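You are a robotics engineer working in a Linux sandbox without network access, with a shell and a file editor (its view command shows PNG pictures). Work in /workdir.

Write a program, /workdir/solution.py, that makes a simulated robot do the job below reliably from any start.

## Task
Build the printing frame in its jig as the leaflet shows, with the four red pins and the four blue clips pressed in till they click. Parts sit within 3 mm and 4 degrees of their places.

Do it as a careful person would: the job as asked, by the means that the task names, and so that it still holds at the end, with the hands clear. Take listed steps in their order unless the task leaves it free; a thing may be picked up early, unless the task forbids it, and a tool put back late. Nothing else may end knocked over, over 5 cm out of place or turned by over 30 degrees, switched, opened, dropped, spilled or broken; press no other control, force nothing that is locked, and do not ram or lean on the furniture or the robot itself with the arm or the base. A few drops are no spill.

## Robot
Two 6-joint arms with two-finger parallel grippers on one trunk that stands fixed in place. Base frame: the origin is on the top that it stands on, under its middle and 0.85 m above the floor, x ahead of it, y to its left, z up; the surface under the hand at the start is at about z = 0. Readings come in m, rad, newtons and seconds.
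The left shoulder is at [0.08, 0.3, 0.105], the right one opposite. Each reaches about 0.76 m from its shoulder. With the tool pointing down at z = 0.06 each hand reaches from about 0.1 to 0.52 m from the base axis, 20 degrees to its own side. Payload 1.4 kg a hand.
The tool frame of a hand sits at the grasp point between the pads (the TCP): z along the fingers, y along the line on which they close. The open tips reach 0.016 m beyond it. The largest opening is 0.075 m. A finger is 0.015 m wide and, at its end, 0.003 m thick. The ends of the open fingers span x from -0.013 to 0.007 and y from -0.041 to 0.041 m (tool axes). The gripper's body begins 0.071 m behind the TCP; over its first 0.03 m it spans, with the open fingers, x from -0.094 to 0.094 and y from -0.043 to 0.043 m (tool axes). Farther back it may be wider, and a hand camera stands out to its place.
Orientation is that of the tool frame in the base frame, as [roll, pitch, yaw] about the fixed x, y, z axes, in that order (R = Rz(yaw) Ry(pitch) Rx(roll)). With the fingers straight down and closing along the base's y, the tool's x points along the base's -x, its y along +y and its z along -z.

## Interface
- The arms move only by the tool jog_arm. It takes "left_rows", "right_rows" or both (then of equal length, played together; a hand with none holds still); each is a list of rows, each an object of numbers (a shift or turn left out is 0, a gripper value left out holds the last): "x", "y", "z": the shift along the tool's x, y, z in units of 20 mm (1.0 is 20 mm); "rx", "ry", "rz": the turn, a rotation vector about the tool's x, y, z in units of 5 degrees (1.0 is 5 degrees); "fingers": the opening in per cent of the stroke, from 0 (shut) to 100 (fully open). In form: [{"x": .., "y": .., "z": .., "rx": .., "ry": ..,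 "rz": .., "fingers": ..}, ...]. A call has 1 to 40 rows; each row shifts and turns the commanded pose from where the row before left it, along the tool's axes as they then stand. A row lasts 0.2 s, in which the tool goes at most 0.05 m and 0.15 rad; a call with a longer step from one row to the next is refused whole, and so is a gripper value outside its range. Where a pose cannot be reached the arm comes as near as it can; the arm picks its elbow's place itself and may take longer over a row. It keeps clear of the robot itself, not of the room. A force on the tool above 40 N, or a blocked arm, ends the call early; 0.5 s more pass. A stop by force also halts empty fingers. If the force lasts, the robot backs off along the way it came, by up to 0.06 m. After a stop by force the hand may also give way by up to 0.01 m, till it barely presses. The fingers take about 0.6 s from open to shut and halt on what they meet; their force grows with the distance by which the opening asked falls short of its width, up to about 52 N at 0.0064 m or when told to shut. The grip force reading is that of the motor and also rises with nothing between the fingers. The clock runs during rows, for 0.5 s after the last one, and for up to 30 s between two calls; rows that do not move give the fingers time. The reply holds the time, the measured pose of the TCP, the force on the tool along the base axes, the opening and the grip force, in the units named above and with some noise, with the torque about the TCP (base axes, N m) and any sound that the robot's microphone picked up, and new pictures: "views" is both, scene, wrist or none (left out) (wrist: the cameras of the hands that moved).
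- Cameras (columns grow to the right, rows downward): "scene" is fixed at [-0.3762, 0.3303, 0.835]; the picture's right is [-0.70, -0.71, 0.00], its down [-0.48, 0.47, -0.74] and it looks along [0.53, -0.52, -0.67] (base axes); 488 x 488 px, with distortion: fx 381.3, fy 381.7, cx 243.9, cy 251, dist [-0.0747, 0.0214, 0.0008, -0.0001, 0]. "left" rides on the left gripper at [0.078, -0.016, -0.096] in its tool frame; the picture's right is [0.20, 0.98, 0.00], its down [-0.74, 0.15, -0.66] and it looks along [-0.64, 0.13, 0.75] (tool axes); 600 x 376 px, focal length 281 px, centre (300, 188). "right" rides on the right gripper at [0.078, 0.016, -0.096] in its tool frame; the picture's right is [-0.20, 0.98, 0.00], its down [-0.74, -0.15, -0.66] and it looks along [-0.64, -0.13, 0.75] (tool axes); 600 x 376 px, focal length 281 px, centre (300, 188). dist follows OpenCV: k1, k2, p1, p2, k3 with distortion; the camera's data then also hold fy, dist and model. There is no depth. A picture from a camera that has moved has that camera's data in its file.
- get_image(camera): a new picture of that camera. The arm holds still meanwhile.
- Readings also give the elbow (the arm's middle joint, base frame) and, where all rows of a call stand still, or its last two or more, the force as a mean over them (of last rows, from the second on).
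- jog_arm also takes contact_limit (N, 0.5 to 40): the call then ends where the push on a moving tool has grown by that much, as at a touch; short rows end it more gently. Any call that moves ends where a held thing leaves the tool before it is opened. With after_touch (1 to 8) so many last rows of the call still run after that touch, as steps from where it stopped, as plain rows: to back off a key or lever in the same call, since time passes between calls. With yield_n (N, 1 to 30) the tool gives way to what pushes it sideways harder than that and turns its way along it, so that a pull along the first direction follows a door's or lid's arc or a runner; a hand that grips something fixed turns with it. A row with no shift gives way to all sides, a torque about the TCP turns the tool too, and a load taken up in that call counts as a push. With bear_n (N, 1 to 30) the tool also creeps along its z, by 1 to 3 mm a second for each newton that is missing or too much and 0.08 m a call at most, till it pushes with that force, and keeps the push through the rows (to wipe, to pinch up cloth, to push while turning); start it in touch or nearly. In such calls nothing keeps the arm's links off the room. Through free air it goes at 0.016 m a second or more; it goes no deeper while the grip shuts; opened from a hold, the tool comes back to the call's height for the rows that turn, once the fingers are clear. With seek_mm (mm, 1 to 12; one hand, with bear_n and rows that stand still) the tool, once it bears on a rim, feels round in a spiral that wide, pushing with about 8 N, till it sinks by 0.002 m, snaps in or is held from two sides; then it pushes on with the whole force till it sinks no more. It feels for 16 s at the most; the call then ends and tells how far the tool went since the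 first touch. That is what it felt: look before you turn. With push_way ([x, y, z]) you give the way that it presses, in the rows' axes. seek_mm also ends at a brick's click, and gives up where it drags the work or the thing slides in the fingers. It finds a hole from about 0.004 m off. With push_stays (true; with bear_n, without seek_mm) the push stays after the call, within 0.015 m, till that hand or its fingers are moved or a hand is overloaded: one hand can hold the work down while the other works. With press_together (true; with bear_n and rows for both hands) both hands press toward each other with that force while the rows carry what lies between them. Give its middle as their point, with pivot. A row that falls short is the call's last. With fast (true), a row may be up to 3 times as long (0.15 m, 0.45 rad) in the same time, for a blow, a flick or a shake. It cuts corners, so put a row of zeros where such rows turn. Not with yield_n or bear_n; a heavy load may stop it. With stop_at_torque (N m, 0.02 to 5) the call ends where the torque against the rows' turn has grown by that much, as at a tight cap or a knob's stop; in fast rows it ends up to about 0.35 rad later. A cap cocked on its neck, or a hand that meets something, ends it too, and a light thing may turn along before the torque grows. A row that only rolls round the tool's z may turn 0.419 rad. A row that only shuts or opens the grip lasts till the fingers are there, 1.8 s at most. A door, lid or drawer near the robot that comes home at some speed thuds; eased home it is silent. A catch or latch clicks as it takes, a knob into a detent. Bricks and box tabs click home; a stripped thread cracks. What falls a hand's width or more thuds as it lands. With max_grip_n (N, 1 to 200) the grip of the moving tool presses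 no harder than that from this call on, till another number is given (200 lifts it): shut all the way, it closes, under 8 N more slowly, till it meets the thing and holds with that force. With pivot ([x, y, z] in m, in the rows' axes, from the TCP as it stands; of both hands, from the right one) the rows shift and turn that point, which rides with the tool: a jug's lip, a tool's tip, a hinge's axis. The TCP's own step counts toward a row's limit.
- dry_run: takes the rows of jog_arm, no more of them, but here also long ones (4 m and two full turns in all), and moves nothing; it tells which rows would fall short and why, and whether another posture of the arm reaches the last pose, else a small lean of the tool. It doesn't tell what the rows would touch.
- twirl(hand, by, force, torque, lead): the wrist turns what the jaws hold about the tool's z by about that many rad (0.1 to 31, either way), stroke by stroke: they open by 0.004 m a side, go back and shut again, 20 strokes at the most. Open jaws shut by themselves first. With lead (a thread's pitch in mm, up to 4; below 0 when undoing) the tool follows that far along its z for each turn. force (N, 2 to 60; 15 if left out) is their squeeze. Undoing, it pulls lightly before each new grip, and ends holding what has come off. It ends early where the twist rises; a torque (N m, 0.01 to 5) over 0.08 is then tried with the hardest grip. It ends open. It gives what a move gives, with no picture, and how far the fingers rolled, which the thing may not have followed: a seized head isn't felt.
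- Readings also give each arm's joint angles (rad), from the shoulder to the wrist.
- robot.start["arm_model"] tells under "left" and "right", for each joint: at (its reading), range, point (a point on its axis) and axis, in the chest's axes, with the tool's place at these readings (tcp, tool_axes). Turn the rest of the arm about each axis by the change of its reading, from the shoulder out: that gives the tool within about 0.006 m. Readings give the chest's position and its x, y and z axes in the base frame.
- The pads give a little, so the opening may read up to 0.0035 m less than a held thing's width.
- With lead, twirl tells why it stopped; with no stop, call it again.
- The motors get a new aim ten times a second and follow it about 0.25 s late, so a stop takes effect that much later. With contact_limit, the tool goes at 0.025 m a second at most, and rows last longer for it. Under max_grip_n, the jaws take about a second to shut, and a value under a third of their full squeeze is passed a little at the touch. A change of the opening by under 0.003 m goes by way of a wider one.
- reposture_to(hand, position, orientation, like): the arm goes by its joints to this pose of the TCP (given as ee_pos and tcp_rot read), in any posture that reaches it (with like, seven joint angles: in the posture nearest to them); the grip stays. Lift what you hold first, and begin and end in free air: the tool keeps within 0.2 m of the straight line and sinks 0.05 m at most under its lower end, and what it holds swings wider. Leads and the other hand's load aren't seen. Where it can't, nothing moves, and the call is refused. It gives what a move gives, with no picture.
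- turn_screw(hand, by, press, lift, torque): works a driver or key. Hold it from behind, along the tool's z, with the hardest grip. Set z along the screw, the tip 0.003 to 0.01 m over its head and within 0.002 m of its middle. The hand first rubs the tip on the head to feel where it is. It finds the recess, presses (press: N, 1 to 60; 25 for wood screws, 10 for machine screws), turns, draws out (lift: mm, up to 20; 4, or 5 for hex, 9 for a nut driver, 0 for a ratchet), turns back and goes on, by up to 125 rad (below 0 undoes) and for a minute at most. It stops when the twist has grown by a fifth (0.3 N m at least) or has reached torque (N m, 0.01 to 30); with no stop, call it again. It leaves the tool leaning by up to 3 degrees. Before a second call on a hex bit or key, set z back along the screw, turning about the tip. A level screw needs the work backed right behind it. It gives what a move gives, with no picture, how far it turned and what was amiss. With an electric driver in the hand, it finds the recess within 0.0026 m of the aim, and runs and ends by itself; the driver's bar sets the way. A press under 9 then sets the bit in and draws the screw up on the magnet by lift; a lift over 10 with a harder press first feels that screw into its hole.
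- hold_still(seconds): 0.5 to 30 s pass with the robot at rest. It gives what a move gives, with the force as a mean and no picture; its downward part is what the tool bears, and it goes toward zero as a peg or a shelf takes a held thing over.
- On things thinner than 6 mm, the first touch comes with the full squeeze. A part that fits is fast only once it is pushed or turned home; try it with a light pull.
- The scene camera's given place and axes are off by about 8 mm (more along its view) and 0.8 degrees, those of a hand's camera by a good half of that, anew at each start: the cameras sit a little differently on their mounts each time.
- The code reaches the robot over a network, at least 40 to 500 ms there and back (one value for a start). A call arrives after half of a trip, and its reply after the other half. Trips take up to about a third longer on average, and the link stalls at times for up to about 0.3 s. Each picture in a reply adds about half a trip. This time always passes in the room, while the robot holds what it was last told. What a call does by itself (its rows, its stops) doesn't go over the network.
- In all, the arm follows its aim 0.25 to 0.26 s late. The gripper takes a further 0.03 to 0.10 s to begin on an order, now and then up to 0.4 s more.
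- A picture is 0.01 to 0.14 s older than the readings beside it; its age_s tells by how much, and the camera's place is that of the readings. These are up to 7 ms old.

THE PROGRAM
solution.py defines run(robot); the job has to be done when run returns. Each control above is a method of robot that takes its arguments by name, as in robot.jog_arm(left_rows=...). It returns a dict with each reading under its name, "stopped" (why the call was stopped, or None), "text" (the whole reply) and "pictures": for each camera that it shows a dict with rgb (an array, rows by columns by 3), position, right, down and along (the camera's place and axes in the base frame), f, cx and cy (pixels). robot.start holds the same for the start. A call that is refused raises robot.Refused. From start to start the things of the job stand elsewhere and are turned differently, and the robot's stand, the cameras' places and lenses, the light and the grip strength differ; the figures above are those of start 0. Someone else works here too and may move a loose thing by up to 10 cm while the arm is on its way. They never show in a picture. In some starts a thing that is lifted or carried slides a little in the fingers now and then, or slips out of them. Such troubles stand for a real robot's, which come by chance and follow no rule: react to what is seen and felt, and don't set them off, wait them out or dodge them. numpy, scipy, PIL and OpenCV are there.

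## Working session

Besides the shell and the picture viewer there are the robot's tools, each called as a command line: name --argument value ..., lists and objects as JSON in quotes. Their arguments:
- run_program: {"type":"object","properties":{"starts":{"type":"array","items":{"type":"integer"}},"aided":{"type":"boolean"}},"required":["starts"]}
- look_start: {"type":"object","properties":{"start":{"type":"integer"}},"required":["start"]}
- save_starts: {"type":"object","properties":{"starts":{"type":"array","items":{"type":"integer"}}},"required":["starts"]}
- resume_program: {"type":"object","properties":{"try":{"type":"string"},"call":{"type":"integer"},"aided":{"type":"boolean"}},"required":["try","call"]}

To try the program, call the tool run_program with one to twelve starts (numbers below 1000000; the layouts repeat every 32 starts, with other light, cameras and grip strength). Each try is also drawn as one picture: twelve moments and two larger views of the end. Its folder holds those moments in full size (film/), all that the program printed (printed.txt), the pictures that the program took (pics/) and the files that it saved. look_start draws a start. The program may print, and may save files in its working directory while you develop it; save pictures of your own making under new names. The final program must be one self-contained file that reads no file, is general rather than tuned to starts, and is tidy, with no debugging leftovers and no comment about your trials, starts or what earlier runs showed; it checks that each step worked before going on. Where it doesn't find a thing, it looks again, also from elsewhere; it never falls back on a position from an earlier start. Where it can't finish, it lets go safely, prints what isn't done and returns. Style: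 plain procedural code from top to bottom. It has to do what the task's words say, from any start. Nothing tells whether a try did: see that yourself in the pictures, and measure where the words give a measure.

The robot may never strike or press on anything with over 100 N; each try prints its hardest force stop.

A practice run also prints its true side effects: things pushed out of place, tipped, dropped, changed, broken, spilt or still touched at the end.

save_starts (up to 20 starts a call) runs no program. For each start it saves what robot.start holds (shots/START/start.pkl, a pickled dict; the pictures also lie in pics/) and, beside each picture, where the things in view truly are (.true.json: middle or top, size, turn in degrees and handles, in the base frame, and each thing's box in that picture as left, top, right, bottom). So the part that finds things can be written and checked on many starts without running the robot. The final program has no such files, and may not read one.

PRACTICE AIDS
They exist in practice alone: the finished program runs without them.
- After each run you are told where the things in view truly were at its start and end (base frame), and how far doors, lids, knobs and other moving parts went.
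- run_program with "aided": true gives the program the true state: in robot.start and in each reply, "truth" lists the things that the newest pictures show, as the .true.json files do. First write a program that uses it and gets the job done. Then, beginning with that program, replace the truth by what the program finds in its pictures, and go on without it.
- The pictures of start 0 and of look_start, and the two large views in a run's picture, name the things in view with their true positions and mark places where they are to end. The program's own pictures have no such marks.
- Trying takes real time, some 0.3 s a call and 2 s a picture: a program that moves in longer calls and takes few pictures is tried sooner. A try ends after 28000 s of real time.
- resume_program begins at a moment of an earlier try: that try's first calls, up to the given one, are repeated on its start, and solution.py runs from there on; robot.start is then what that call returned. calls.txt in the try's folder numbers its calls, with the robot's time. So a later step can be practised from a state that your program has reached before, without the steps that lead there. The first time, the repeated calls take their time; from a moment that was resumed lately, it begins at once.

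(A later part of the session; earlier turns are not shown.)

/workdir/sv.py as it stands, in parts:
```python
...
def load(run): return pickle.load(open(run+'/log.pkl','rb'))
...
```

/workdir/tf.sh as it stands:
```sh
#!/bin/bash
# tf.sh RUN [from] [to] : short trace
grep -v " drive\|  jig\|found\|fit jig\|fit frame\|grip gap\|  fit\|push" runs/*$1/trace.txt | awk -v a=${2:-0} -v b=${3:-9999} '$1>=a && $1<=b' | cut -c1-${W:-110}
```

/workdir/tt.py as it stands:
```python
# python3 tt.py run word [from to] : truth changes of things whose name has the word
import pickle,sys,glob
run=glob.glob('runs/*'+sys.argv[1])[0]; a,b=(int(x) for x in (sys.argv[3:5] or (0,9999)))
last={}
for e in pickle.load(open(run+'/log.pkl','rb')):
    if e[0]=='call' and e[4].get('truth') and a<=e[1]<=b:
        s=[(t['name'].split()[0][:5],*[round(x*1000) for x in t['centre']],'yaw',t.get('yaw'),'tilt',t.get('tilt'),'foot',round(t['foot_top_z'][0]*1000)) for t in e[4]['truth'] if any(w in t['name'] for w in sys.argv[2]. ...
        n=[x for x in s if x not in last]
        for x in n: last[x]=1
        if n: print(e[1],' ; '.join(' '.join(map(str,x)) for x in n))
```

```bash
cd /workdir; grep "^24[1-9] \|^25[0-2] " runs/023_start12/trace.txt | cut -c1-150; python3 tt.py 023_start12 pin 241 252 | cut -c1-250; python3 - <<'E'
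import pickle,numpy as np
np.set_printoptions(precision=2,suppress=True,linewidth=170)
for e in pickle.load(open('/workdir/runs/023_start12/log.pkl','rb')):
    if e[0]=='call' and e[1] in(247,248):
        print(e[1],e[4]['right_ee_pos'],e[4]['right_force'],e[4].get('heard')); print(np.array([[r.get(k,0) for k in('x','y','z','rx','ry','rz')] for r in e[3]['right_rows']])[:14])
E
```

```text
241 754s   drive r 2 err -0.8 -0.5 -0.7 | 0.0 0.1 -0.0 dq -2 4 -6 4 -0 -3 bias 3 5 -8 1 1 7 way +++++-
241 754s   fit pin pic 241 q0.66/17 -0.7 -0.2 0.2 | -0.2 1.1 0.0
241 754s   grip gap 16.3 mid 0.9 -0.1 20.9
241 754s   fit jig pic 241 q0.97/70 -0.5 0.3 0.0 | -0.0 -0.1 -0.0
241 754s   fit short bar pic 241 q0.96/83 0.1 -0.0 -0.0 | 0.0 -0.0 0.0
241 754s   at 0.7 -0.1 18.7 | 0.3 1.2 -0.0
242 756s   drive r 2 err -0.8 1.2 -1.1 | -0.1 -0.2 -0.1 dq 5 -0 -5 2 1 3 bias 2 5 -6 0 1 7 way +-+--+
243 757s   drive r 2 err -1.6 0.6 -0.6 | -0.0 -0.4 -0.1 dq 2 -0 -4 -3 -0 1 bias 1 5 -6 1 1 6 way --+---
244 758s   drive r 2 err -0.4 -0.8 -0.7 | -0.0 -0.2 -0.1 dq -3 -2 -2 1 0 -6 bias 2 5 -5 1 1 6 way --++--
245 759s   drive r 2 err 0.4 -0.5 -0.8 | 0.0 0.1 -0.1 dq -2 0 -3 5 -0 -4 bias 3 5 -5 1 1 7 way ++++-+
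246 760s   drive r 2 err -0.4 -0.1 -0.2 | 0.0 -0.0 0.0 dq -1 1 -2 1 -0 -1 bias 3 5 -4 1 1 7 way +++--+
247 763s   drive r 10 err 0.0 0.7 -1.5 | -0.2 -0.1 0.2 dq -0 -3 -4 5 3 3 bias 3 5 -4 1 1 7 way +++--+
247 763s   fit pin pic 247 q0.45/6 -0.0 0.0 -0.1 | 0.1 -0.4 -0.0
247 763s STUCK the pin is not seen in the fingers
249 773s   drive r 40 err -21.1 -59.4 -8.0 | 13.2 -5.9 -1.1 dq -28 -22 12 176 -192 -33 bias 7 9 -7 -3 1 11 way +++--+
250 777s   drive r 16 err -22.4 -61.6 -32.5 | 12.7 -8.1 -0.8 dq -21 -67 -20 230 -222 -21 bias 7 9 -7 -3 1 11 way +++-++
252 780s   drive r 7 err 18.2 38.8 -6.9 | -9.5 5.7 0.6 dq 15 3 4 -118 159 18 bias 3 8 -8 1 1 7 way ++-+++
252 780s plan pin 208 27 48 tilt 16 right cost 1.2 g 116 tooltilt 9 open 34 18
241 red 398 -266 35 yaw 23.0 tilt 0 foot 18 ; red 229 -266 62 yaw -131.0 tilt 2 foot 45 ; red 195 213 7 yaw -19.0 tilt 75 foot -8 ; red 311 153 25 yaw -98.0 tilt 3 foot 8
242 red 228 -265 63 yaw -131.0 tilt 1 foot 46
243 red 229 -266 62 yaw -131.0 tilt 1 foot 45
244 red 228 -267 62 yaw -131.0 tilt 1 foot 45
245 red 227 -267 62 yaw -131.0 tilt 1 foot 45
246 red 227 -267 61 yaw -131.0 tilt 1 foot 45
247 red 396 -266 35 yaw 22.0 tilt 0 foot 18 ; red 227 -265 42 yaw -132.0 tilt 1 foot 26
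248 red 356 -54 66 yaw -5.0 tilt 9 foot 48 ; red 204 26 56 yaw -132.0 tilt 15 foot 37 ; red 393 357 25 yaw -156.0 tilt 180 foot 8
249 red 356 -54 65 yaw -4.0 tilt 9 foot 46 ; red 205 26 55 yaw -132.0 tilt 15 foot 36
250 red 358 -57 57 yaw -4.0 tilt 7 foot 39 ; red 206 24 52 yaw -132.0 tilt 14 foot 33
251 red 357 -56 58 yaw -4.0 tilt 8 foot 40 ; red 206 24 53 yaw -140.0 tilt 12 foot 34
252 red 367 -62 44 yaw -2.0 tilt 2 foot 28 ; red 215 17 43 yaw -159.0 tilt 8 foot 25
247 [0.2289, -0.2661, 0.0613] [0.7, 0.7, 4.9] None
[[-0.01  0.    0.01 -0.   -0.01  0.  ]
 [ 0.    0.    0.08  0.    0.01 -0.  ]
 [ 0.    0.    0.11  0.    0.   -0.  ]
 [ 0.    0.    0.14  0.    0.   -0.  ]
 [ 0.    0.    0.16  0.    0.   -0.  ]
 [ 0.    0.    0.16  0.    0.   -0.  ]
 [ 0.    0.01  0.14  0.    0.   -0.  ]
 [ 0.    0.    0.11  0.    0.   -0.  ]
 [ 0.    0.    0.07  0.    0.   -0.  ]
 [-0.    0.    0.02 -0.   -0.01  0.  ]
 [ 0.    0.    0.    0.    0.    0.  ]]
248 [0.2046, 0.0307, 0.0758] [7.4, -7.9, 7.6] None
[[-0.01 -0.03 -1.08 -0.07 -0.27  0.01]
 [ 0.04 -0.03 -0.73 -0.   -0.    0.  ]
 [ 0.04 -0.03 -0.73 -0.   -0.    0.  ]
 [ 0.02 -0.01 -0.3  -0.   -0.    0.  ]
 [-0.07  0.04  0.23  0.09  0.35 -0.03]
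 [-0.11  0.13 -0.07  0.01  0.01  0.06]
 [-0.2   0.2  -0.11  0.01 -0.01 -0.  ]
 [-0.27  0.28 -0.15  0.01 -0.01 -0.  ]
 [-0.33  0.38 -0.18  0.01 -0.01 -0.  ]
 [-0.38  0.47 -0.19  0.02 -0.02 -0.  ]
 [-0.41  0.58 -0.2   0.02 -0.02 -0.  ]
 [-0.42  0.68 -0.19  0.02 -0.02 -0.  ]
 [-0.41  0.78 -0.17  0.02 -0.02 -0.  ]
 [-0.37  0.88 -0.14  0.02 -0.03 -0.  ]]
```

```bash
cd /workdir; ./tf.sh 023_start0 60 230 | grep -v "  at" | head -40; python3 tt.py 023_start0 bar 125 175 | cut -c1-150 | head -30; ./tf.sh 023_start2 60 | grep -v "  at"
```

```text
63 342s goal 409 -146 16 seat
71 362s sits long bar True 0.5 0.1 3.8 | -0.1 -0.1 -0.2
73 365s sits long bar True 0.5 0.4 -1.1 | 0.9 -0.1 -0.0
73 365s CHECKPOINT long bar
73 365s plan long bar 275 -458 24 tilt 0 right cost 0.6 g 36 tooltilt 0 open 46 1
75 376s plan long bar 276 -459 23 tilt 0 right cost 0.6 g 36 tooltilt 0 open 46 1
79 384s goal 238 -146 16 seat
83 401s sits long bar True 0.9 0.7 2.7 | 1.1 -0.5 -0.2
85 404s sits long bar True -0.3 0.9 -0.7 | 0.6 0.0 -0.2
85 404s CHECKPOINT long bar
85 404s plan short bar 427 -417 18 tilt 0 right cost 0.5 g 0 tooltilt 0 open 46 1
86 411s plan short bar 428 -416 19 tilt 0 right cost 0.5 g 0 tooltilt 0 open 46 1
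90 418s goal 324 -262 16 seat
99 436s sits short bar False -3.1 -0.1 11.0 | -0.1 0.6 -0.2
105 446s sits short bar False -1.3 -1.1 8.4 | -0.2 2.6 0.5
109 454s sits short bar False -1.1 -1.9 9.6 | -0.2 1.1 0.4
115 464s sits short bar False -2.4 -1.3 9.7 | -0.3 1.6 0.3
121 474s sits short bar False -1.9 -1.2 8.6 | -0.4 2.2 0.3
122 476s STUCK the short bar does not go into its place
126 488s plan short bar 431 -416 20 tilt 8 right cost 0.8 g 8 tooltilt 2 open 46 1
127 491s plan short bar 430 -416 20 tilt 0 right cost 0.5 g 0 tooltilt 0 open 46 1
131 499s goal 324 -262 16 seat
140 516s sits short bar False -2.7 -0.6 10.4 | -0.2 1.2 -0.1
143 523s sits short bar False -2.6 -1.4 9.5 | -0.2 1.7 0.0
149 533s sits short bar False -3.2 -2.3 7.1 | -0.5 3.8 0.0
153 541s sits short bar False -1.4 -1.1 9.2 | -0.7 1.8 1.0
156 548s sits short bar False -3.3 -1.4 6.6 | -0.3 3.8 -0.1
157 550s STUCK the short bar does not go into its place
161 564s plan short bar 430 -416 19 tilt 15 right cost 1.1 g 8 tooltilt 5 open 46 1
162 566s plan short bar 429 -416 19 tilt 0 right cost 0.5 g 0 tooltilt 0 open 46 1
168 576s goal 324 -262 16 seat
176 593s sits short bar False -1.3 -0.9 10.9 | -0.2 0.6 0.4
185 607s sits short bar False -1.8 -1.1 8.4 | -0.3 2.6 0.2
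194 621s sits short bar False -1.2 -1.8 7.6 | -0.4 3.2 -0.1
199 630s sits short bar False -0.7 -0.7 9.1 | -0.7 1.8 0.9
203 638s sits short bar False -2.0 -1.1 8.0 | -0.5 2.8 0.9
204 640s STUCK the short bar does not go into its place
208 653s plan short bar 433 -416 17 tilt 14 right cost 1.0 g 8 tooltilt 4 open 46 1
209 656s plan short bar 432 -416 19 tilt 0 right cost 0.5 g 0 tooltilt 0 open 46 1
216 668s goal 324 -262 16 seat
125 long 398 -150 32 yaw 90.0 tilt 0 foot 16 ; short 314 -593 20 yaw 93.0 tilt 0 foot 8 ; long 227 -150 32 yaw -90.0 tilt 0 foot 16 ; short 417 -419 2
130 short 417 -418 20 yaw -1.0 tilt 0 foot 8
131 short 417 -419 53 yaw -1.0 tilt 0 foot 41
132 short 310 -267 59 yaw -1.0 tilt 0 foot 46
133 short 310 -267 44 yaw 0.0 tilt 1 foot 31
134 short 310 -268 44 yaw 0.0 tilt 1 foot 31
135 short 310 -269 44 yaw -1.0 tilt 1 foot 31
136 short 311 -269 44 yaw 0.0 tilt 1 foot 31
137 short 311 -269 44 yaw -1.0 tilt 1 foot 31
138 short 311 -269 44 yaw -1.0 tilt 0 foot 31
140 short 309 -267 37 yaw 0.0 tilt 2 foot 21
141 short 309 -266 49 yaw 0.0 tilt 3 foot 32
142 short 310 -268 45 yaw -1.0 tilt 1 foot 31
143 long 226 -150 32 yaw -90.0 tilt 0 foot 16 ; short 309 -268 37 yaw 0.0 tilt 2 foot 21
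144 short 309 -266 51 yaw 0.0 tilt 3 foot 34
145 short 311 -267 45 yaw 0.0 tilt 1 foot 32
146 short 310 -267 45 yaw 0.0 tilt 0 foot 32
147 short 310 -267 45 yaw 0.0 tilt 0 foot 33
149 short 309 -268 36 yaw 0.0 tilt 4 foot 17
150 short 309 -268 55 yaw 0.0 tilt 4 foot 36
151 short 311 -268 46 yaw -1.0 tilt 0 foot 34
152 short 311 -268 46 yaw 0.0 tilt 0 foot 34
153 short 309 -268 35 yaw 0.0 tilt 4 foot 16
154 short 308 -268 48 yaw -1.0 tilt 4 foot 29
155 short 310 -267 46 yaw 0.0 tilt 0 foot 33
156 short 309 -267 35 yaw 0.0 tilt 4 foot 16
157 short 307 -266 54 yaw 0.0 tilt 4 foot 35
158 short 416 -419 40 yaw -1.0 tilt 16 foot 1
159 short 418 -419 27 yaw -1.0 tilt 6 foot 5
160 short 416 -419 20 yaw -1.0 tilt 0 foot 8
61 387s CHECKPOINT survey
61 387s plan long bar 167 -513 20 tilt 15 right cost 1.3 g 36 tooltilt 15 open 46 1
63 401s plan long bar 169 -510 23 tilt 16 right cost 1.3 g 36 tooltilt 16 open 46 1
67 408s goal 404 -147 16 seat
76 432s sits long bar False -1.5 0.1 5.0 | 0.0 0.3 -0.0
83 443s sits long bar True 0.5 1.0 2.3 | 0.4 -0.8 0.1
85 446s sits long bar True 0.4 0.8 -1.1 | 1.0 0.3 0.0
85 446s CHECKPOINT long bar
85 446s plan long bar 271 -458 25 tilt 0 right cost 0.5 g 36 tooltilt 0 open 46 1
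86 453s plan long bar 271 -458 24 tilt 0 right cost 0.5 g 36 tooltilt 0 open 46 1
93 464s goal 232 -147 16 seat
103 488s sits long bar True -0.5 0.5 -0.2 | 0.6 -0.1 0.1
105 491s sits long bar True -0.9 0.8 -1.3 | 0.4 0.3 0.2
105 491s CHECKPOINT long bar
105 491s plan short bar 494 -421 20 tilt 0 right cost 0.8 g 0 tooltilt 0 open 46 1
106 498s plan short bar 493 -421 20 tilt 0 right cost 0.8 g 0 tooltilt 0 open 46 1
115 511s goal 318 -262 16 seat
120 527s sits short bar False -1.0 -1.6 10.9 | 0.0 0.1 0.0
124 535s sits short bar False -1.1 -1.6 10.3 | -0.1 0.5 0.2
129 544s sits short bar True 0.3 0.3 -0.1 | 0.0 0.1 -0.0
131 547s sits short bar True 0.1 0.7 0.1 | 0.8 0.2 -0.1
131 547s CHECKPOINT short bar
131 547s plan short bar 412 -339 20 tilt 18 right cost 1.7 g 38 tooltilt 18 open 46 1
132 551s STUCK the short bar is no longer where it was
133 558s plan short bar 411 -336 20 tilt 0 right cost 7.2 g 0 tooltilt 0 open 46 269
134 571s plan short bar 411 -337 20 tilt 0 right cost 7.2 g 0 tooltilt 0 open 46 269
139 582s goal 275 -485 8 station
144 597s plan short bar 277 -485 24 tilt 0 right cost 0.8 g 36 tooltilt 0 open 46 1
146 608s plan short bar 277 -484 20 tilt 0 right cost 0.8 g 36 tooltilt 0 open 46 1
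152 618s goal 318 -31 16 seat
162 642s sits short bar True -1.7 -0.4 0.1 | -0.0 -0.2 -0.6
164 646s sits short bar True -1.7 -0.5 -0.4 | -0.1 -0.1 -0.5
164 646s CHECKPOINT short bar
164 646s plan pin 249 111 16 tilt 0 right cost 1.1 g 80 tooltilt 10 open 34 18
165 651s plan pin 248 110 17 tilt 0 right cost 1.1 g 80 tooltilt 10 open 34 18
173 663s goal 404 -261 27 seat
182 683s sits pin True 0.0 0.4 1.0 | 1.1 -0.1 -0.2
184 686s SOUND snap
187 691s CHECKPOINT pin
187 691s plan pin 224 151 16 tilt 0 right cost 1.6 g 220 tooltilt 10 open 34 18
189 702s plan pin 224 151 16 tilt 0 right cost 1.6 g 220 tooltilt 10 open 34 18
195 711s goal 233 -261 27 seat
201 728s sits pin True -0.4 -0.7 -0.1 | -0.5 0.2 0.2
208 739s sits pin True 0.1 0.2 -4.8 | -0.7 0.7 -99.8
208 739s press right tilt 12
212 746s SOUND snap
214 750s CHECKPOINT pin
214 750s plan pin 272 216 33 tilt 0 left cost 2.3 g 300 tooltilt 20 open 34 18
217 768s plan pin 273 213 31 tilt 0 left cost 2.3 g 300 tooltilt 20 open 34 18
225 780s goal 404 -31 27 seat
234 799s sits pin True -0.8 0.0 1.1 | 0.9 -0.8 0.1
236 802s SOUND snap
239 807s CHECKPOINT pin
239 807s plan pin 278 266 23 tilt 0 left cost 1.0 g 404 tooltilt 10 open 34 18
240 815s plan pin 279 266 24 tilt 0 left cost 1.1 g 368 tooltilt 10 open 34 18
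241 818s plan pin 278 266 25 tilt 0 left cost 1.0 g 404 tooltilt 10 open 34 18
242 821s plan pin 278 266 27 tilt 0 left cost 1.0 g 404 tooltilt 10 open 34 18
246 828s goal 234 -31 27 seat
255 847s sits pin True -0.4 -0.3 0.0 | -0.5 -0.2 -0.6
257 850s SOUND snap
260 855s CHECKPOINT pin
260 855s plan mesh 421 160 15 tilt 0 left cost 1.9 g 44 tooltilt 10 open 28 2
261 860s plan mesh 422 159 16 tilt 0 left cost 1.9 g 44 tooltilt 10 open 28 2
270 873s goal 318 -146 36 seat
280 895s sits mesh True -1.1 0.7 0.1 | 0.1 0.4 0.0
281 896s SHORT ar as the arm can: row 1 (row 1: the arm can't take that pose from this posture; short by 0.0 m
282 897s STUCK the left arm was stopped: it could not follow
284 900s plan mesh 319 -148 44 tilt 0 right cost 0.5 g 108 tooltilt 0 open 28 2
287 918s plan mesh 319 -148 43 tilt 1 right cost 0.9 g 108 tooltilt 1 open 28 2
291 925s goal 318 -146 36 seat
300 941s sits mesh False 1.7 3.0 3.3 | 0.1 -0.3 0.3
309 956s sits mesh False 2.3 -2.0 3.7 | -0.9 -0.4 -0.0
318 971s sits mesh False 3.2 -0.5 1.6 | -0.5 -1.1 0.2
327 987s sits mesh False 0.2 -4.5 2.3 | -1.2 -0.3 0.2
336 1002s sits mesh False 1.5 2.9 1.2 | 1.0 -0.1 0.0
337 1004s STUCK the mesh does not go into its place
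341 1011s plan mesh 316 -148 46 tilt 1 right cost 0.5 g 108 tooltilt 1 open 28 2
342 1013s plan mesh 315 -147 45 tilt 1 right cost 0.5 g 108 tooltilt 1 open 28 2
347 1021s goal 318 -146 36 seat
356 1036s sits mesh False 1.8 3.6 1.7 | 0.7 -0.0 0.3
365 1052s sits mesh False 0.8 4.1 2.2 | 0.4 -0.1 -0.0
376 1070s sits mesh False 1.8 4.0 2.5 | 0.9 -0.6 0.1
385 1085s sits mesh False 2.1 4.2 2.4 | 0.6 -0.3 0.3
392 1098s sits mesh False 1.9 3.4 2.3 | 0.6 -0.5 0.2
393 1100s STUCK the mesh does not go into its place
397 1107s plan mesh 316 -146 45 tilt 1 right cost 0.5 g 108 tooltilt 1 open 28 2
398 1109s plan mesh 315 -147 43 tilt 1 right cost 0.6 g 108 tooltilt 1 open 28 2
403 1117s goal 318 -146 36 seat
409 1129s sits mesh True 1.3 0.1 -0.3 | -0.2 -0.1 0.3
412 1137s sits mesh True 0.4 -0.5 -1.2 | 0.2 0.0 -0.1
412 1137s CHECKPOINT mesh
412 1137s plan clip 424 -605 11 tilt 14 right cost 3.0 g 84 tooltilt 28 open 38 2
413 1144s plan clip 425 -605 11 tilt 15 right cost 3.7 g 124 tooltilt 8 open 75 2
414 1150s plan clip 424 -605 10 tilt 13 right cost 3.2 g 84 tooltilt 28 open 38 2
415 1158s plan clip 425 -605 10 tilt 15 right cost 3.8 g 124 tooltilt 8 open 75 2
423 1176s goal 400 -196 42 seat
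432 1196s sits clip True -0.3 -0.2 -0.4 | 0.1 0.1 -0.5
439 1207s sits clip True 0.9 -0.3 -0.5 | -0.9 -0.3 -1.1
439 1207s press right tilt 12
443 1214s SOUND snap
450 1223s STOPPED stopped in row 3 (right hand): the force on the tool passed its limit at 41 N (the readings 
451 1224s STUCK the right arm was stopped: stopped in row 3 (right hand): the force on the tool passed its lim
452 1226s sits clip True 0.5 -0.3 -1.3 | -1.3 -0.2 -1.1
452 1226s STUCK the clip did not click
452 1226s press right tilt 12
465 1245s STOPPED stopped in row 3 (right hand): the force on the tool passed its limit at 40 N (the readings 
466 1246s STUCK the right arm was stopped: stopped in row 3 (right hand): the force on the tool passed its lim
467 1249s sits clip True 0.5 -0.4 -1.6 | -1.5 0.0 -1.3
467 1249s STUCK the clip did not click
467 1249s press right tilt 12
480 1267s STOPPED stopped in row 1 (right hand): the force on the tool passed its limit at 41 N (the readings 
481 1268s STUCK the right arm was stopped: stopped in row 1 (right hand): the force on the tool passed its lim
482 1270s sits clip True 0.4 -0.5 -1.7 | -1.6 0.1 -1.3
482 1270s STUCK the clip did not click
```

```bash
cd /workdir; ls; ls src; wc -l src/*
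```

```text
__pycache__
ba2.py
build.py
dbg.py
dev.py
devrun.py
ed.py
errm.py
errm2.py
ev.py
g1.pkl
kin.py
lagm.py
lay.py
lay2.py
mont.py
o1.txt
o2.txt
ortho.py
pics
plot.py
runs
sfm.py
shots
solution.py
src
start0
sv.py
t1.py
t10.py
t11.py
t12.py
t13.py
t14.py
t15.py
t2.py
t3.py
t4.py
t5.py
t6.py
t7.py
t8.py
t9.py
tf.sh
tt.py
v
x1.py
x2.py
x3.py
x4.py
x5.py
x6.py
00_head.py
10_shapes.py
20_arms.py
22_room.py
25_motion.py
30_edges.py
32_search.py
35_looking.py
40_survey.py
50_plans.py
60_handling.py
80_run.py
   81 src/00_head.py
  171 src/10_shapes.py
  140 src/20_arms.py
   35 src/22_room.py
  176 src/25_motion.py
  158 src/30_edges.py
  153 src/32_search.py
  154 src/35_looking.py
   69 src/40_survey.py
  219 src/50_plans.py
  224 src/60_handling.py
   89 src/80_run.py
 1669 total
```

```bash
cd /workdir; cat src/00_head* src/10_shapes* src/20_arms* src/22_room*
```

```text
"""Builds the printing frame in its jig: long bars, short bars, pins, mesh panel, clips.

The arms' readings are some degrees off, so each arm first calibrates itself and its camera
on the jig. Parts are found by colour, measured by fitting their edges in the hand cameras,
and measured again in the fingers before they are set down.

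Poses are 4 x 4 matrices in the base frame, lengths are in metres unless MM is beside them.
A part's own frame has x along it, y toward its rebate and z up from its underside.
"""
import contextlib
import itertools
from types import SimpleNamespace

import cv2
import numpy as np
from scipy.optimize import linear_sum_assignment
from scipy.spatial import ConvexHull
from scipy.spatial.transform import Rotation

MM = 0.001
DEG = np.pi / 180


class Stuck(Exception):
    """A step failed for good."""


# ---------------------------------------------------------------- poses

def pose(shift=(0, 0, 0), turn=(0, 0, 0)):
    result = np.eye(4)
    result[:3, :3] = cv2.Rodrigues(np.array(turn, float))[0]
    result[:3, 3] = shift
    return result


def flat_pose(x, y, z, yaw=0.0):
    return pose((x, y, z), (0, 0, yaw))


def inverse(frame):
    result = np.eye(4)
    result[:3, :3] = frame[:3, :3].T
    result[:3, 3] = -frame[:3, 3] @ frame[:3, :3]
    return result


def between(start, end):
    """Shift and turn from one pose to another, in the axes of the first."""
    step = inverse(start) @ end
    return np.r_[step[:3, 3], Rotation.from_matrix(step[:3, :3]).as_rotvec()]


def nudged(frame, step):
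    return frame @ pose(step[:3], step[3:6])


def raised(frame, height):
    return pose((0, 0, height)) @ frame


def placed(frame, points):
    return np.asarray(points, float) @ frame[:3, :3].T + frame[:3, 3]


def yaw_of(frame):
    return np.arctan2(frame[1, 0], frame[0, 0])


def levelled(frame, height):
    return flat_pose(*frame[:2, 3], height, yaw_of(frame))


def tilt_of(frame):
    return np.arccos(np.clip(frame[2, 2], -1, 1))


def length(vector):
    return np.linalg.norm(vector, axis=-1)


# ---------------------------------------------------------------- shapes

def box(x0, x1, y0, y1, z0, z1):
    return np.sort(np.array([(x0, y0, z0), (x1, y1, z1)], float), axis=0) * MM


def box_corners(block):
    return np.array(list(itertools.product(*block.T)))


def lathe(x, y, profile, sides=36):
    """Points of an upright round body, from (height, radius) pairs."""
    angles = np.arange(sides) * 2 * np.pi / sides
    return np.array([(x + r * np.cos(a), y + r * np.sin(a), z)
                     for z, r in profile for a in angles]) * MM


def walls_of(points):
    """The planes that bound a convex body, as rows (normal, offset)."""
    return np.unique(ConvexHull(points).equations.round(6), axis=0)


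def within(points, blocks):
    return np.any([((points > b[0]) & (points < b[1])).all(1) for b in blocks], axis=0)


def face_rims(blocks, pitch):
    """Samples on the rims of the open faces of joined boxes: point, way into the face, normal."""
    axes, samples, hair = np.eye(3), [], 0.1 * MM
    for block, (up, across, along), top, side in itertools.product(
            blocks, itertools.permutations(range(3)), (0, 1), (0, 1)):
        count = max(1, round((block[1, along] - block[0, along]) / pitch))
        points = np.zeros((count, 3))
        points[:, up], points[:, across] = block[top, up], block[side, across]
        points[:, along] = np.linspace(block[0, along], block[1, along], 2 * count + 1)[1::2]
        normal, inward = axes[up] * (2 * top - 1), axes[across] * (1 - 2 * side)
        covered = within(points + hair * (normal + inward), blocks)
        goes_on = within(points - hair * (normal + inward), blocks)
        walled = within(points + hair * (normal - inward), blocks)
        samples += [(p, inward, normal) for p in points[~covered & (walled | ~goes_on)]]
    return samples


def hole_rim(x, y, z, radius, up, count=20):
    ways = lathe(0, 0, [(0, 1)], count) / MM
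    return [((np.array([x, y, z]) + radius * way) * MM, way, np.array([0, 0, up])) for way in ways]


def make_shape(key, blocks=(), rims=(), dots=(), rounds=(), bodies=()):
    """key weighs red, green and blue so that the part's faces outshine what is round them.
    dots are the rims of small spots of another colour, rounds are bodies that are known by their outline."""
    bodies = [box_corners(b) for b in blocks] + list(bodies)
    corners, rims = np.vstack(bodies), np.array([*rims, *dots]).reshape(-1, 3, 3)
    shape = SimpleNamespace(key=key, rims=rims, is_dot=np.arange(len(rims))[::-1] < len(dots), rounds=rounds,
                            bodies=bodies, solids=[walls_of(body) for body in bodies], corners=corners,
                            skin=np.vstack([corners, rims[::5, 0]]), middle=(corners.min(0) + corners.max(0)) / 2,
                            size=length(np.ptp(corners, axis=0)) / 2)
    shape.pieces = [(shape, np.eye(4))]
    return shape


PLATE, STOP_TOP, BAR_HEIGHT, LAP, REBATE_FLOOR, PEG_TOP = 16, 25, 24, 12, 20, 33
PEGS = [(x, 3.3) for x in (-68, -32, 32, 68)]
PIN_SHAFT = [(0, 2.1), (4, 3.9), (22, 3.9)]
PIN_HEAD = [(22, 8.2), (23, 8.9), (32, 8.9), (33, 8.2)]
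SIGNS = list(itertools.product((1, -1), repeat=2))


def jig_shape():
    stops, rims = [], []
    for sx, sy in SIGNS:
        for (x0, x1, y0, y1), ramp_side in (((133.5, 141, 71.5, 111), (sx, 0, 0)),
                                            ((90, 131, 103.5, 111), (0, sy, 0)),
                                            ((65.5, 94, 58.5, 66.5), (0, -sy, 0))):
            stops.append(box(sx * x0, sx * x1, sy * y0, sy * y1, PLATE, STOP_TOP))
            rims += [r for r in face_rims(stops[-1:], 3 * MM)
                     if r[2][2] > 0 and r[1] @ ramp_side < 0.5]
    return make_shape((1, 1, 1), stops + [box(-145, 145, -115, 115, 0, PLATE)], rims)


def slab_shape(key, long, wide, high, pitch=8):
    blocks = [box(-long / 2, long / 2, -wide / 2, wide / 2, 0, high)]
    return make_shape(key, blocks, face_rims(blocks, pitch * MM))


def long_bar_shape():
    blocks = [box(-130, 130, -15, 15, 0, LAP), box(-99.4, 99.4, -15, 15, LAP, REBATE_FLOOR),
              box(-99.4, 99.4, -15, 8.8, REBATE_FLOOR, BAR_HEIGHT)]
    rims = face_rims(blocks, 3 * MM)
    for x in (-115, 115):
        rims += hole_rim(x, 0, LAP, 4.5, 1) + hole_rim(x, 0, 0, 4.5, -1)
    return make_shape((1, 0, -1), blocks, rims, [rim for x, y in PEGS for rim in hole_rim(x, y, PEG_TOP, 1.8, 1, 12)],
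                      bodies=[lathe(x, y, [(BAR_HEIGHT, 2.8), (PEG_TOP, 1.6)], 6) for x, y in PEGS])


def short_bar_shape():
    blocks = [box(-69.4, 69.4, -15, 15, 0, REBATE_FLOOR), box(-69.4, 69.4, -15, 8.8, REBATE_FLOOR, BAR_HEIGHT),
              box(69.4, 100, -15, 15, LAP, BAR_HEIGHT), box(-69.4, -100, -15, 15, LAP, BAR_HEIGHT)]
    rims = face_rims(blocks, 3 * MM)
    for x in (-85, 85):
        rims += hole_rim(x, 0, BAR_HEIGHT, 4.5, 1) + hole_rim(x, 0, LAP, 4.5, -1)
    return make_shape((1, 0, -1), blocks, rims)


def mesh_shape():
    rim = [box(-98, 98, 61 * s, 75 * s, 0, 4) for s in (1, -1)]
    rim += [box(91 * s, 105 * s, -68, 68, 0, 4) for s in (1, -1)]
    rim += [box(91 * s, 103.2 * s, -29.5, 29.5, 4, 15) for s in (1, -1)]
    return make_shape((0, 0, 1), rim + [box(-91, 91, -61, 61, 0.5, 1)], face_rims(rim, 4 * MM))


def clip_shape():
    """Its rounded edges make it look a little smaller than 60 x 22 x 10 mm."""
    blocks = [box(-29.83, 29.83, -10.83, 10.83, 0.17, 9.83)]
    rims = face_rims(blocks, 2 * MM)
    for x in (-18, 18):
        rims += hole_rim(x, 0, 9.83, 3.5, 1) + hole_rim(x, 0, 0.17, 3.5, -1)
    return make_shape((-1, 0, 1), blocks, rims)


def pin_shape():
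    return make_shape((1, -1, 0), rounds=[lathe(0, 0, PIN_SHAFT), lathe(0, 0, PIN_HEAD)],
                      bodies=[lathe(0, 0, PIN_SHAFT, 12), lathe(0, 0, PIN_HEAD, 18)])


SHAPES = {"jig": jig_shape(), "plate": slab_shape((2, -1, -1), 290, 230, PLATE),
          "long bar": long_bar_shape(), "short bar": short_bar_shape(), "mesh": mesh_shape(),
          "clip": clip_shape(), "pin": pin_shape(), "pin rack": slab_shape((1, 0, -1), 200, 30, 24, 4)}
BOARD = 8 * MM


def places(turns, spots):
    return [flat_pose(0, 0, PLATE * MM, turn * DEG) @ pose(np.multiply(spot, MM)) for turn in turns for spot in spots]


# Where the parts belong, in the jig's axes and in the leaflet's order. Once pinned, the frame is one body.
PLACES = {"long bar": places((0, 180), [(0, -85, 0)]),
          "short bar": places((90, 270), [(0, -115, 0)]),
          "pin": places((0, 180), [(-115, -85, 2), (115, -85, 2)]),
          "mesh": places([0], [(0, 0, REBATE_FLOOR)]),
          "clip": places((0, 180), [(x, -85 + PEGS[0][1], BAR_HEIGHT) for x in (-50, 50)])}
IN_FRAME = ("long bar", "short bar", "pin")
SHAPES["frame"] = SimpleNamespace(pieces=[(SHAPES[kind], place) for kind in IN_FRAME for place in PLACES[kind]])

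# Colours as hue, the hue's leeway, least and most saturation, and the chroma that counts in full.
BROWN, WOOD, GREEN = (10, 22, 0.13, 0.6, 8), (36, 11, 0.3, 0.8, 30), (125, 55, 0.05, 0.3, 4)
BLUE, RED, YELLOW = (223, 13, 0.35, 1.1, 140), (0, 13, 0.45, 1.1, 130), (50, 9, 0.5, 1.1, 60)


def kind_facts(count, colour, patch, levels, leaning):
    """How many there are, the patch that they show from above and how high over the ground,
    and how far they may lean about x and y."""
    return SimpleNamespace(count=count, colour=colour, patch=np.array(patch) * MM, levels=np.array(levels) * MM,
                           doubt=np.r_[6 * MM, 6 * MM, 5 * MM, leaning, 0.1])


KINDS = {"long bar": kind_facts(2, WOOD, (260, 30), [20], (0.15, 0.03)),
         "short bar": kind_facts(2, WOOD, (200, 30), [22], (0.15, 0.03)),
         "pin": kind_facts(4, RED, (18, 18), [29, 9], (0.2, 0.2)),
         "mesh": kind_facts(1, YELLOW, (182, 122), [4], (0.03, 0.03)),
         "clip": kind_facts(4, BLUE, (60, 22), [9], (0.2, 0.12)),
         "pin rack": kind_facts(1, WOOD, (200, 30), [24], (0.002, 0.002))}


def new_part(kind, frame):
    """seat is the place in the frame that the part has been put in, if any; home tells that it is done."""
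    return SimpleNamespace(kind=kind, shape=SHAPES[kind], pose=frame, seat=None, home=False, failures=0)


def middle(part):
    return placed(part.pose, part.shape.middle)
# ---------------------------------------------------------------- the arms' geometry

JOINT_RANGE = np.array([(-2.5, -1.5, 0.42, -1.52, 0.3, -2.045), (2.5, 2.0, 3.0, 1.52, 2.84, 2.045)])
JOINT_AXES = np.array([(0, 0, 1), (0, 1, 0), (0, 1, 0), (0, 1, 0), (-1, 0, 0), (0, 0, 1)])
FOOT, SHOULDER, UPPER_ARM, FOREARM = (0.06, 0.3), (0.02, 0, 0.105), 0.264, (-0.06, 0, 0.245)
WRIST, TCP, HAND_WEIGHT_AT = 0.074, (0.044, 0, 0.1663), (-0.035, 0, -0.09)


def links(arm, joints):
    """The frame of each joint and, last, of the tool, in an arm without errors."""
    shifts = [(FOOT[0], FOOT[1] * arm.side, 0), SHOULDER, (0, 0, UPPER_ARM), FOREARM, (0, 0, WRIST), (0, 0, 0)]
    turns = JOINT_AXES * (joints - (0, 0, 0, 0, np.pi / 2, 0))[:, None]
    return np.array(list(itertools.accumulate([*map(pose, shifts, turns), pose(TCP)], np.matmul)))


def jacobian(frames, point):
    axes = np.einsum("jab,jb->ja", frames[:6, :3, :3], JOINT_AXES)
    return np.vstack([np.cross(axes, point - frames[:6, :3, 3]).T, axes.T])


def plain_joints(arm, tool):
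    """Joint angles of an arm without errors for one or many tool poses; nan out of reach."""
    wrist = tool[..., :3, 3] - tool[..., :3, :3] @ TCP - (FOOT[0], FOOT[1] * arm.side, 0)
    swing = np.arctan2(wrist[..., 1], wrist[..., 0])
    cos, sin = np.cos(swing)[..., None], np.sin(swing)[..., None]
    outward, sideways = cos * tool[..., 0, :3] + sin * tool[..., 1, :3], cos * tool[..., 1, :3] - sin * tool[..., 0, :3]
    pitch = np.arctan2(outward[..., 2], tool[..., 2, 2]) % (2 * np.pi)
    out = length(wrist[..., :2]) - SHOULDER[0] - WRIST * np.sin(pitch)
    up = wrist[..., 2] - SHOULDER[2] - WRIST * np.cos(pitch)
    forearm = length(FOREARM)
    with np.errstate(invalid="ignore"):
        bend = np.arccos((out ** 2 + up ** 2 - UPPER_ARM ** 2 - forearm ** 2) / (2 * UPPER_ARM * forearm))
    shoulder = np.arctan2(out, up) - np.arctan2(forearm * np.sin(bend), UPPER_ARM + forearm * np.cos(bend))
    elbow = bend - np.arctan2(FOREARM[0], FOREARM[2])
    return np.stack([swing, shoulder, elbow, pitch - shoulder - elbow,
                     np.arccos(np.clip(-sideways[..., 2], -1, 1)),
                     np.arctan2(sideways[..., 0], sideways[..., 1])], axis=-1)


# What the readings miss, as usual value and spread: the foot's pose, the joints' zeros, their sag
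# per metre of the hand's lever, their play, and the camera's pose on its mount.
AT_FOOT, ZERO, SAG, PLAY, MOUNT = (slice(k, k + 6) for k in range(0, 30, 6))
USUAL_ERRORS = np.array([(0, 0, 0, 0, -13, 0), (0, 0, 0, 0, 0, 0), (0, 22, 0, 120, 75, 4),
                         (-2.7, -1.2, 0, -1.3, -2.8, -1.8), (0, 0, 0, 0, 0, 0)]).ravel() * 1e-3
ERROR_SPREAD = np.array([(3, 3, 3, 5, 6, 1), (12, 10, 10, 45, 45, 45), (0.1, 6, 12, 25, 20, 5),
                         (0.4, 0.4, 0.4, 0.4, 0.4, 0.4), (3, 3, 7, 5, 5, 5)]).ravel() * 1e-3


def levers(arm, angles):
    """The lever of the hand's weight about each joint."""
    frames = links(arm, angles)
    return -jacobian(frames, placed(frames[-1], HAND_WEIGHT_AT))[2]


def joint_errors(arm, errors, readings, way):
    """What the readings lack of the true angles; way tells how each joint last turned."""
    return errors[ZERO] + errors[SAG] * levers(arm, readings + errors[ZERO]) + errors[PLAY] * way


def foot_error(arm, errors):
    foot = pose((FOOT[0], FOOT[1] * arm.side, 0))
    return nudged(foot, errors[AT_FOOT]) @ inverse(foot)


def true_tool(arm, errors, readings, way):
    return foot_error(arm, errors) @ links(arm, readings + joint_errors(arm, errors, readings, way))[-1]


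def tool_of(arm):
    return true_tool(arm, arm.errors, arm.readings, arm.way)


def angles_of(arm):
    return arm.readings + joint_errors(arm, arm.errors, arm.readings, arm.way)


def angles_for(arm, tool):
    return plain_joints(arm, inverse(foot_error(arm, arm.errors)) @ tool)


def tool_at(arm, angles):
    return foot_error(arm, arm.errors) @ links(arm, angles)[-1]


def joint_room(arm, angles):
    """How far the tightest joint is from the end of its range; below zero out of reach."""
    readings = angles - arm.errors[ZERO]
    room = np.minimum(readings - JOINT_RANGE[0], JOINT_RANGE[1] - readings).min(-1)
    return np.nan_to_num(room, nan=-1.0)


def crowds(arm, tools):
    """Whether the hand or the wrist would come too near the other arm."""
    points = np.array([(0, 0, 0), (0.08, 0, -0.1), (-0.044, 0, -0.24)]) @ np.swapaxes(tools[..., :2, :3], -1, -2)
    return length(points + tools[..., None, :2, 3] - (FOOT[0], -FOOT[1] * arm.side)).min(-1) < 0.16


# ---------------------------------------------------------------- the hand's shape

STROKE, TIP = 75 * MM, 15 * MM
FINGER = [(15, -3, 7.7, 2.5), (-13, -22, 8.2, 6.5), (-50, -46, 8.5, 25), (-64, -50, 9, 25)]
HAND_BODY = [box(-94, 12, -45, 45, -170, -64), box(12, 94, -35, 35, -125, -78)]


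def finger_parts(gap):
    """Corners of the fingers' convex pieces in the tool frame, from FINGER's cuts (z, x, x, thickness)."""
    cuts = [np.array([(x, y, z) for x in (near, far) for y in (0, thick)]) * MM + (0, gap / 2, 0)
            for z, far, near, thick in FINGER]
    return [np.vstack(pair) * (1, side, 1) for pair in zip(cuts, cuts[1:]) for side in (1, -1)]


def finger_skin():
    """Points on the shut fingers, and the side toward which each opens."""
    points = []
    for z in np.r_[15:-13:-4, -13:-65:-10]:
        far, near, thick = (np.interp(-z, -np.array(FINGER)[:, 0], column) for column in np.array(FINGER).T[1:])
        points += [(x, y, z) for x in np.linspace(far, near, 4) for y in (0, thick)]
    return np.vstack([points, np.multiply(points, (1, -1, 1))]) * MM, np.repeat([1, -1], len(points))


def body_skin(margin=6 * MM):
    points = []
    for low, high in HAND_BODY:
        grid = np.array(list(itertools.product(*map(np.linspace, low - margin, high + margin, (8, 7, 3)))))
        points.append(grid[~within(grid, [(low, high)]) & (grid[:, 2] > low[2]) | (grid[:, 2] > high[2])])
    return np.vstack(points)


(FINGER_SKIN, FINGER_SIDE), BODY_SKIN = finger_skin(), body_skin()


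def hand_skin(gaps):
    """Points on the hand in the tool frame, for one or many openings."""
    sides = np.r_[FINGER_SIDE, np.zeros(len(BODY_SKIN))][:, None] * (0, 0.5, 0)
    return np.vstack([FINGER_SKIN, BODY_SKIN]) + np.multiply.outer(gaps, sides)


def lowest(frames, points):
    """Height of the lowest of these points, for one or many poses of their frame."""
    return (frames[..., 2, :3] @ points.T).min(-1) + frames[..., 2, 3]
# ---------------------------------------------------------------- maps of heights

WORK_AREA = np.array([(-0.04, -0.92), (0.76, 0.56)])
MAP_X, MAP_Y = np.meshgrid(*(np.arange(low, high - MM / 2, MM) for low, high in WORK_AREA.T), indexing="ij")


def cells(points):
    index = np.rint((points[..., :2] - WORK_AREA[0]) / MM).astype(int)
    return tuple(np.clip(index[..., k], 0, MAP_X.shape[k] - 1) for k in (0, 1))


def widened(heights, millimetres):
    return cv2.dilate(heights, cv2.getStructuringElement(cv2.MORPH_ELLIPSE, (2 * millimetres + 1,) * 2))


def walls_round(jig_place):
    """Heights of the robot's trunk and feet, and of the leaflet and ink that stand behind the jig."""
    robot = (np.hypot(MAP_X, MAP_Y) < 0.05) | (np.hypot(MAP_X - FOOT[0], np.abs(MAP_Y) - FOOT[1]) < 0.07)
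    behind = np.clip(4 * (MAP_X - jig_place[0] - 0.24), 0, 0.3) * (MAP_Y > jig_place[1] - 0.12)
    heights = np.maximum(0.6 * robot, behind)
    return np.float32(np.where(heights > 0, heights, -3 * MM))


def relief(parts):
    heights = np.full(MAP_X.shape, -1, np.float32)
    for body in sorted((placed(part.pose, b) for part in parts for b in part.shape.bodies), key=lambda b: b[:, 2].max()):
        outline = cv2.convexHull(np.int32((body[:, 1::-1] - WORK_AREA[0, ::-1]) / MM * 16))
        cv2.fillConvexPoly(heights, outline, float(body[:, 2].max()), shift=4)
    return heights


def clash(heights, frames, points):
    """How deep the deepest point lies under the map, for one or many poses of the points' frame."""
    world = points @ np.swapaxes(frames[..., :3, :3], -1, -2) + frames[..., None, :3, 3]
    return (heights[cells(world)] - world[..., 2]).max(-1)
```

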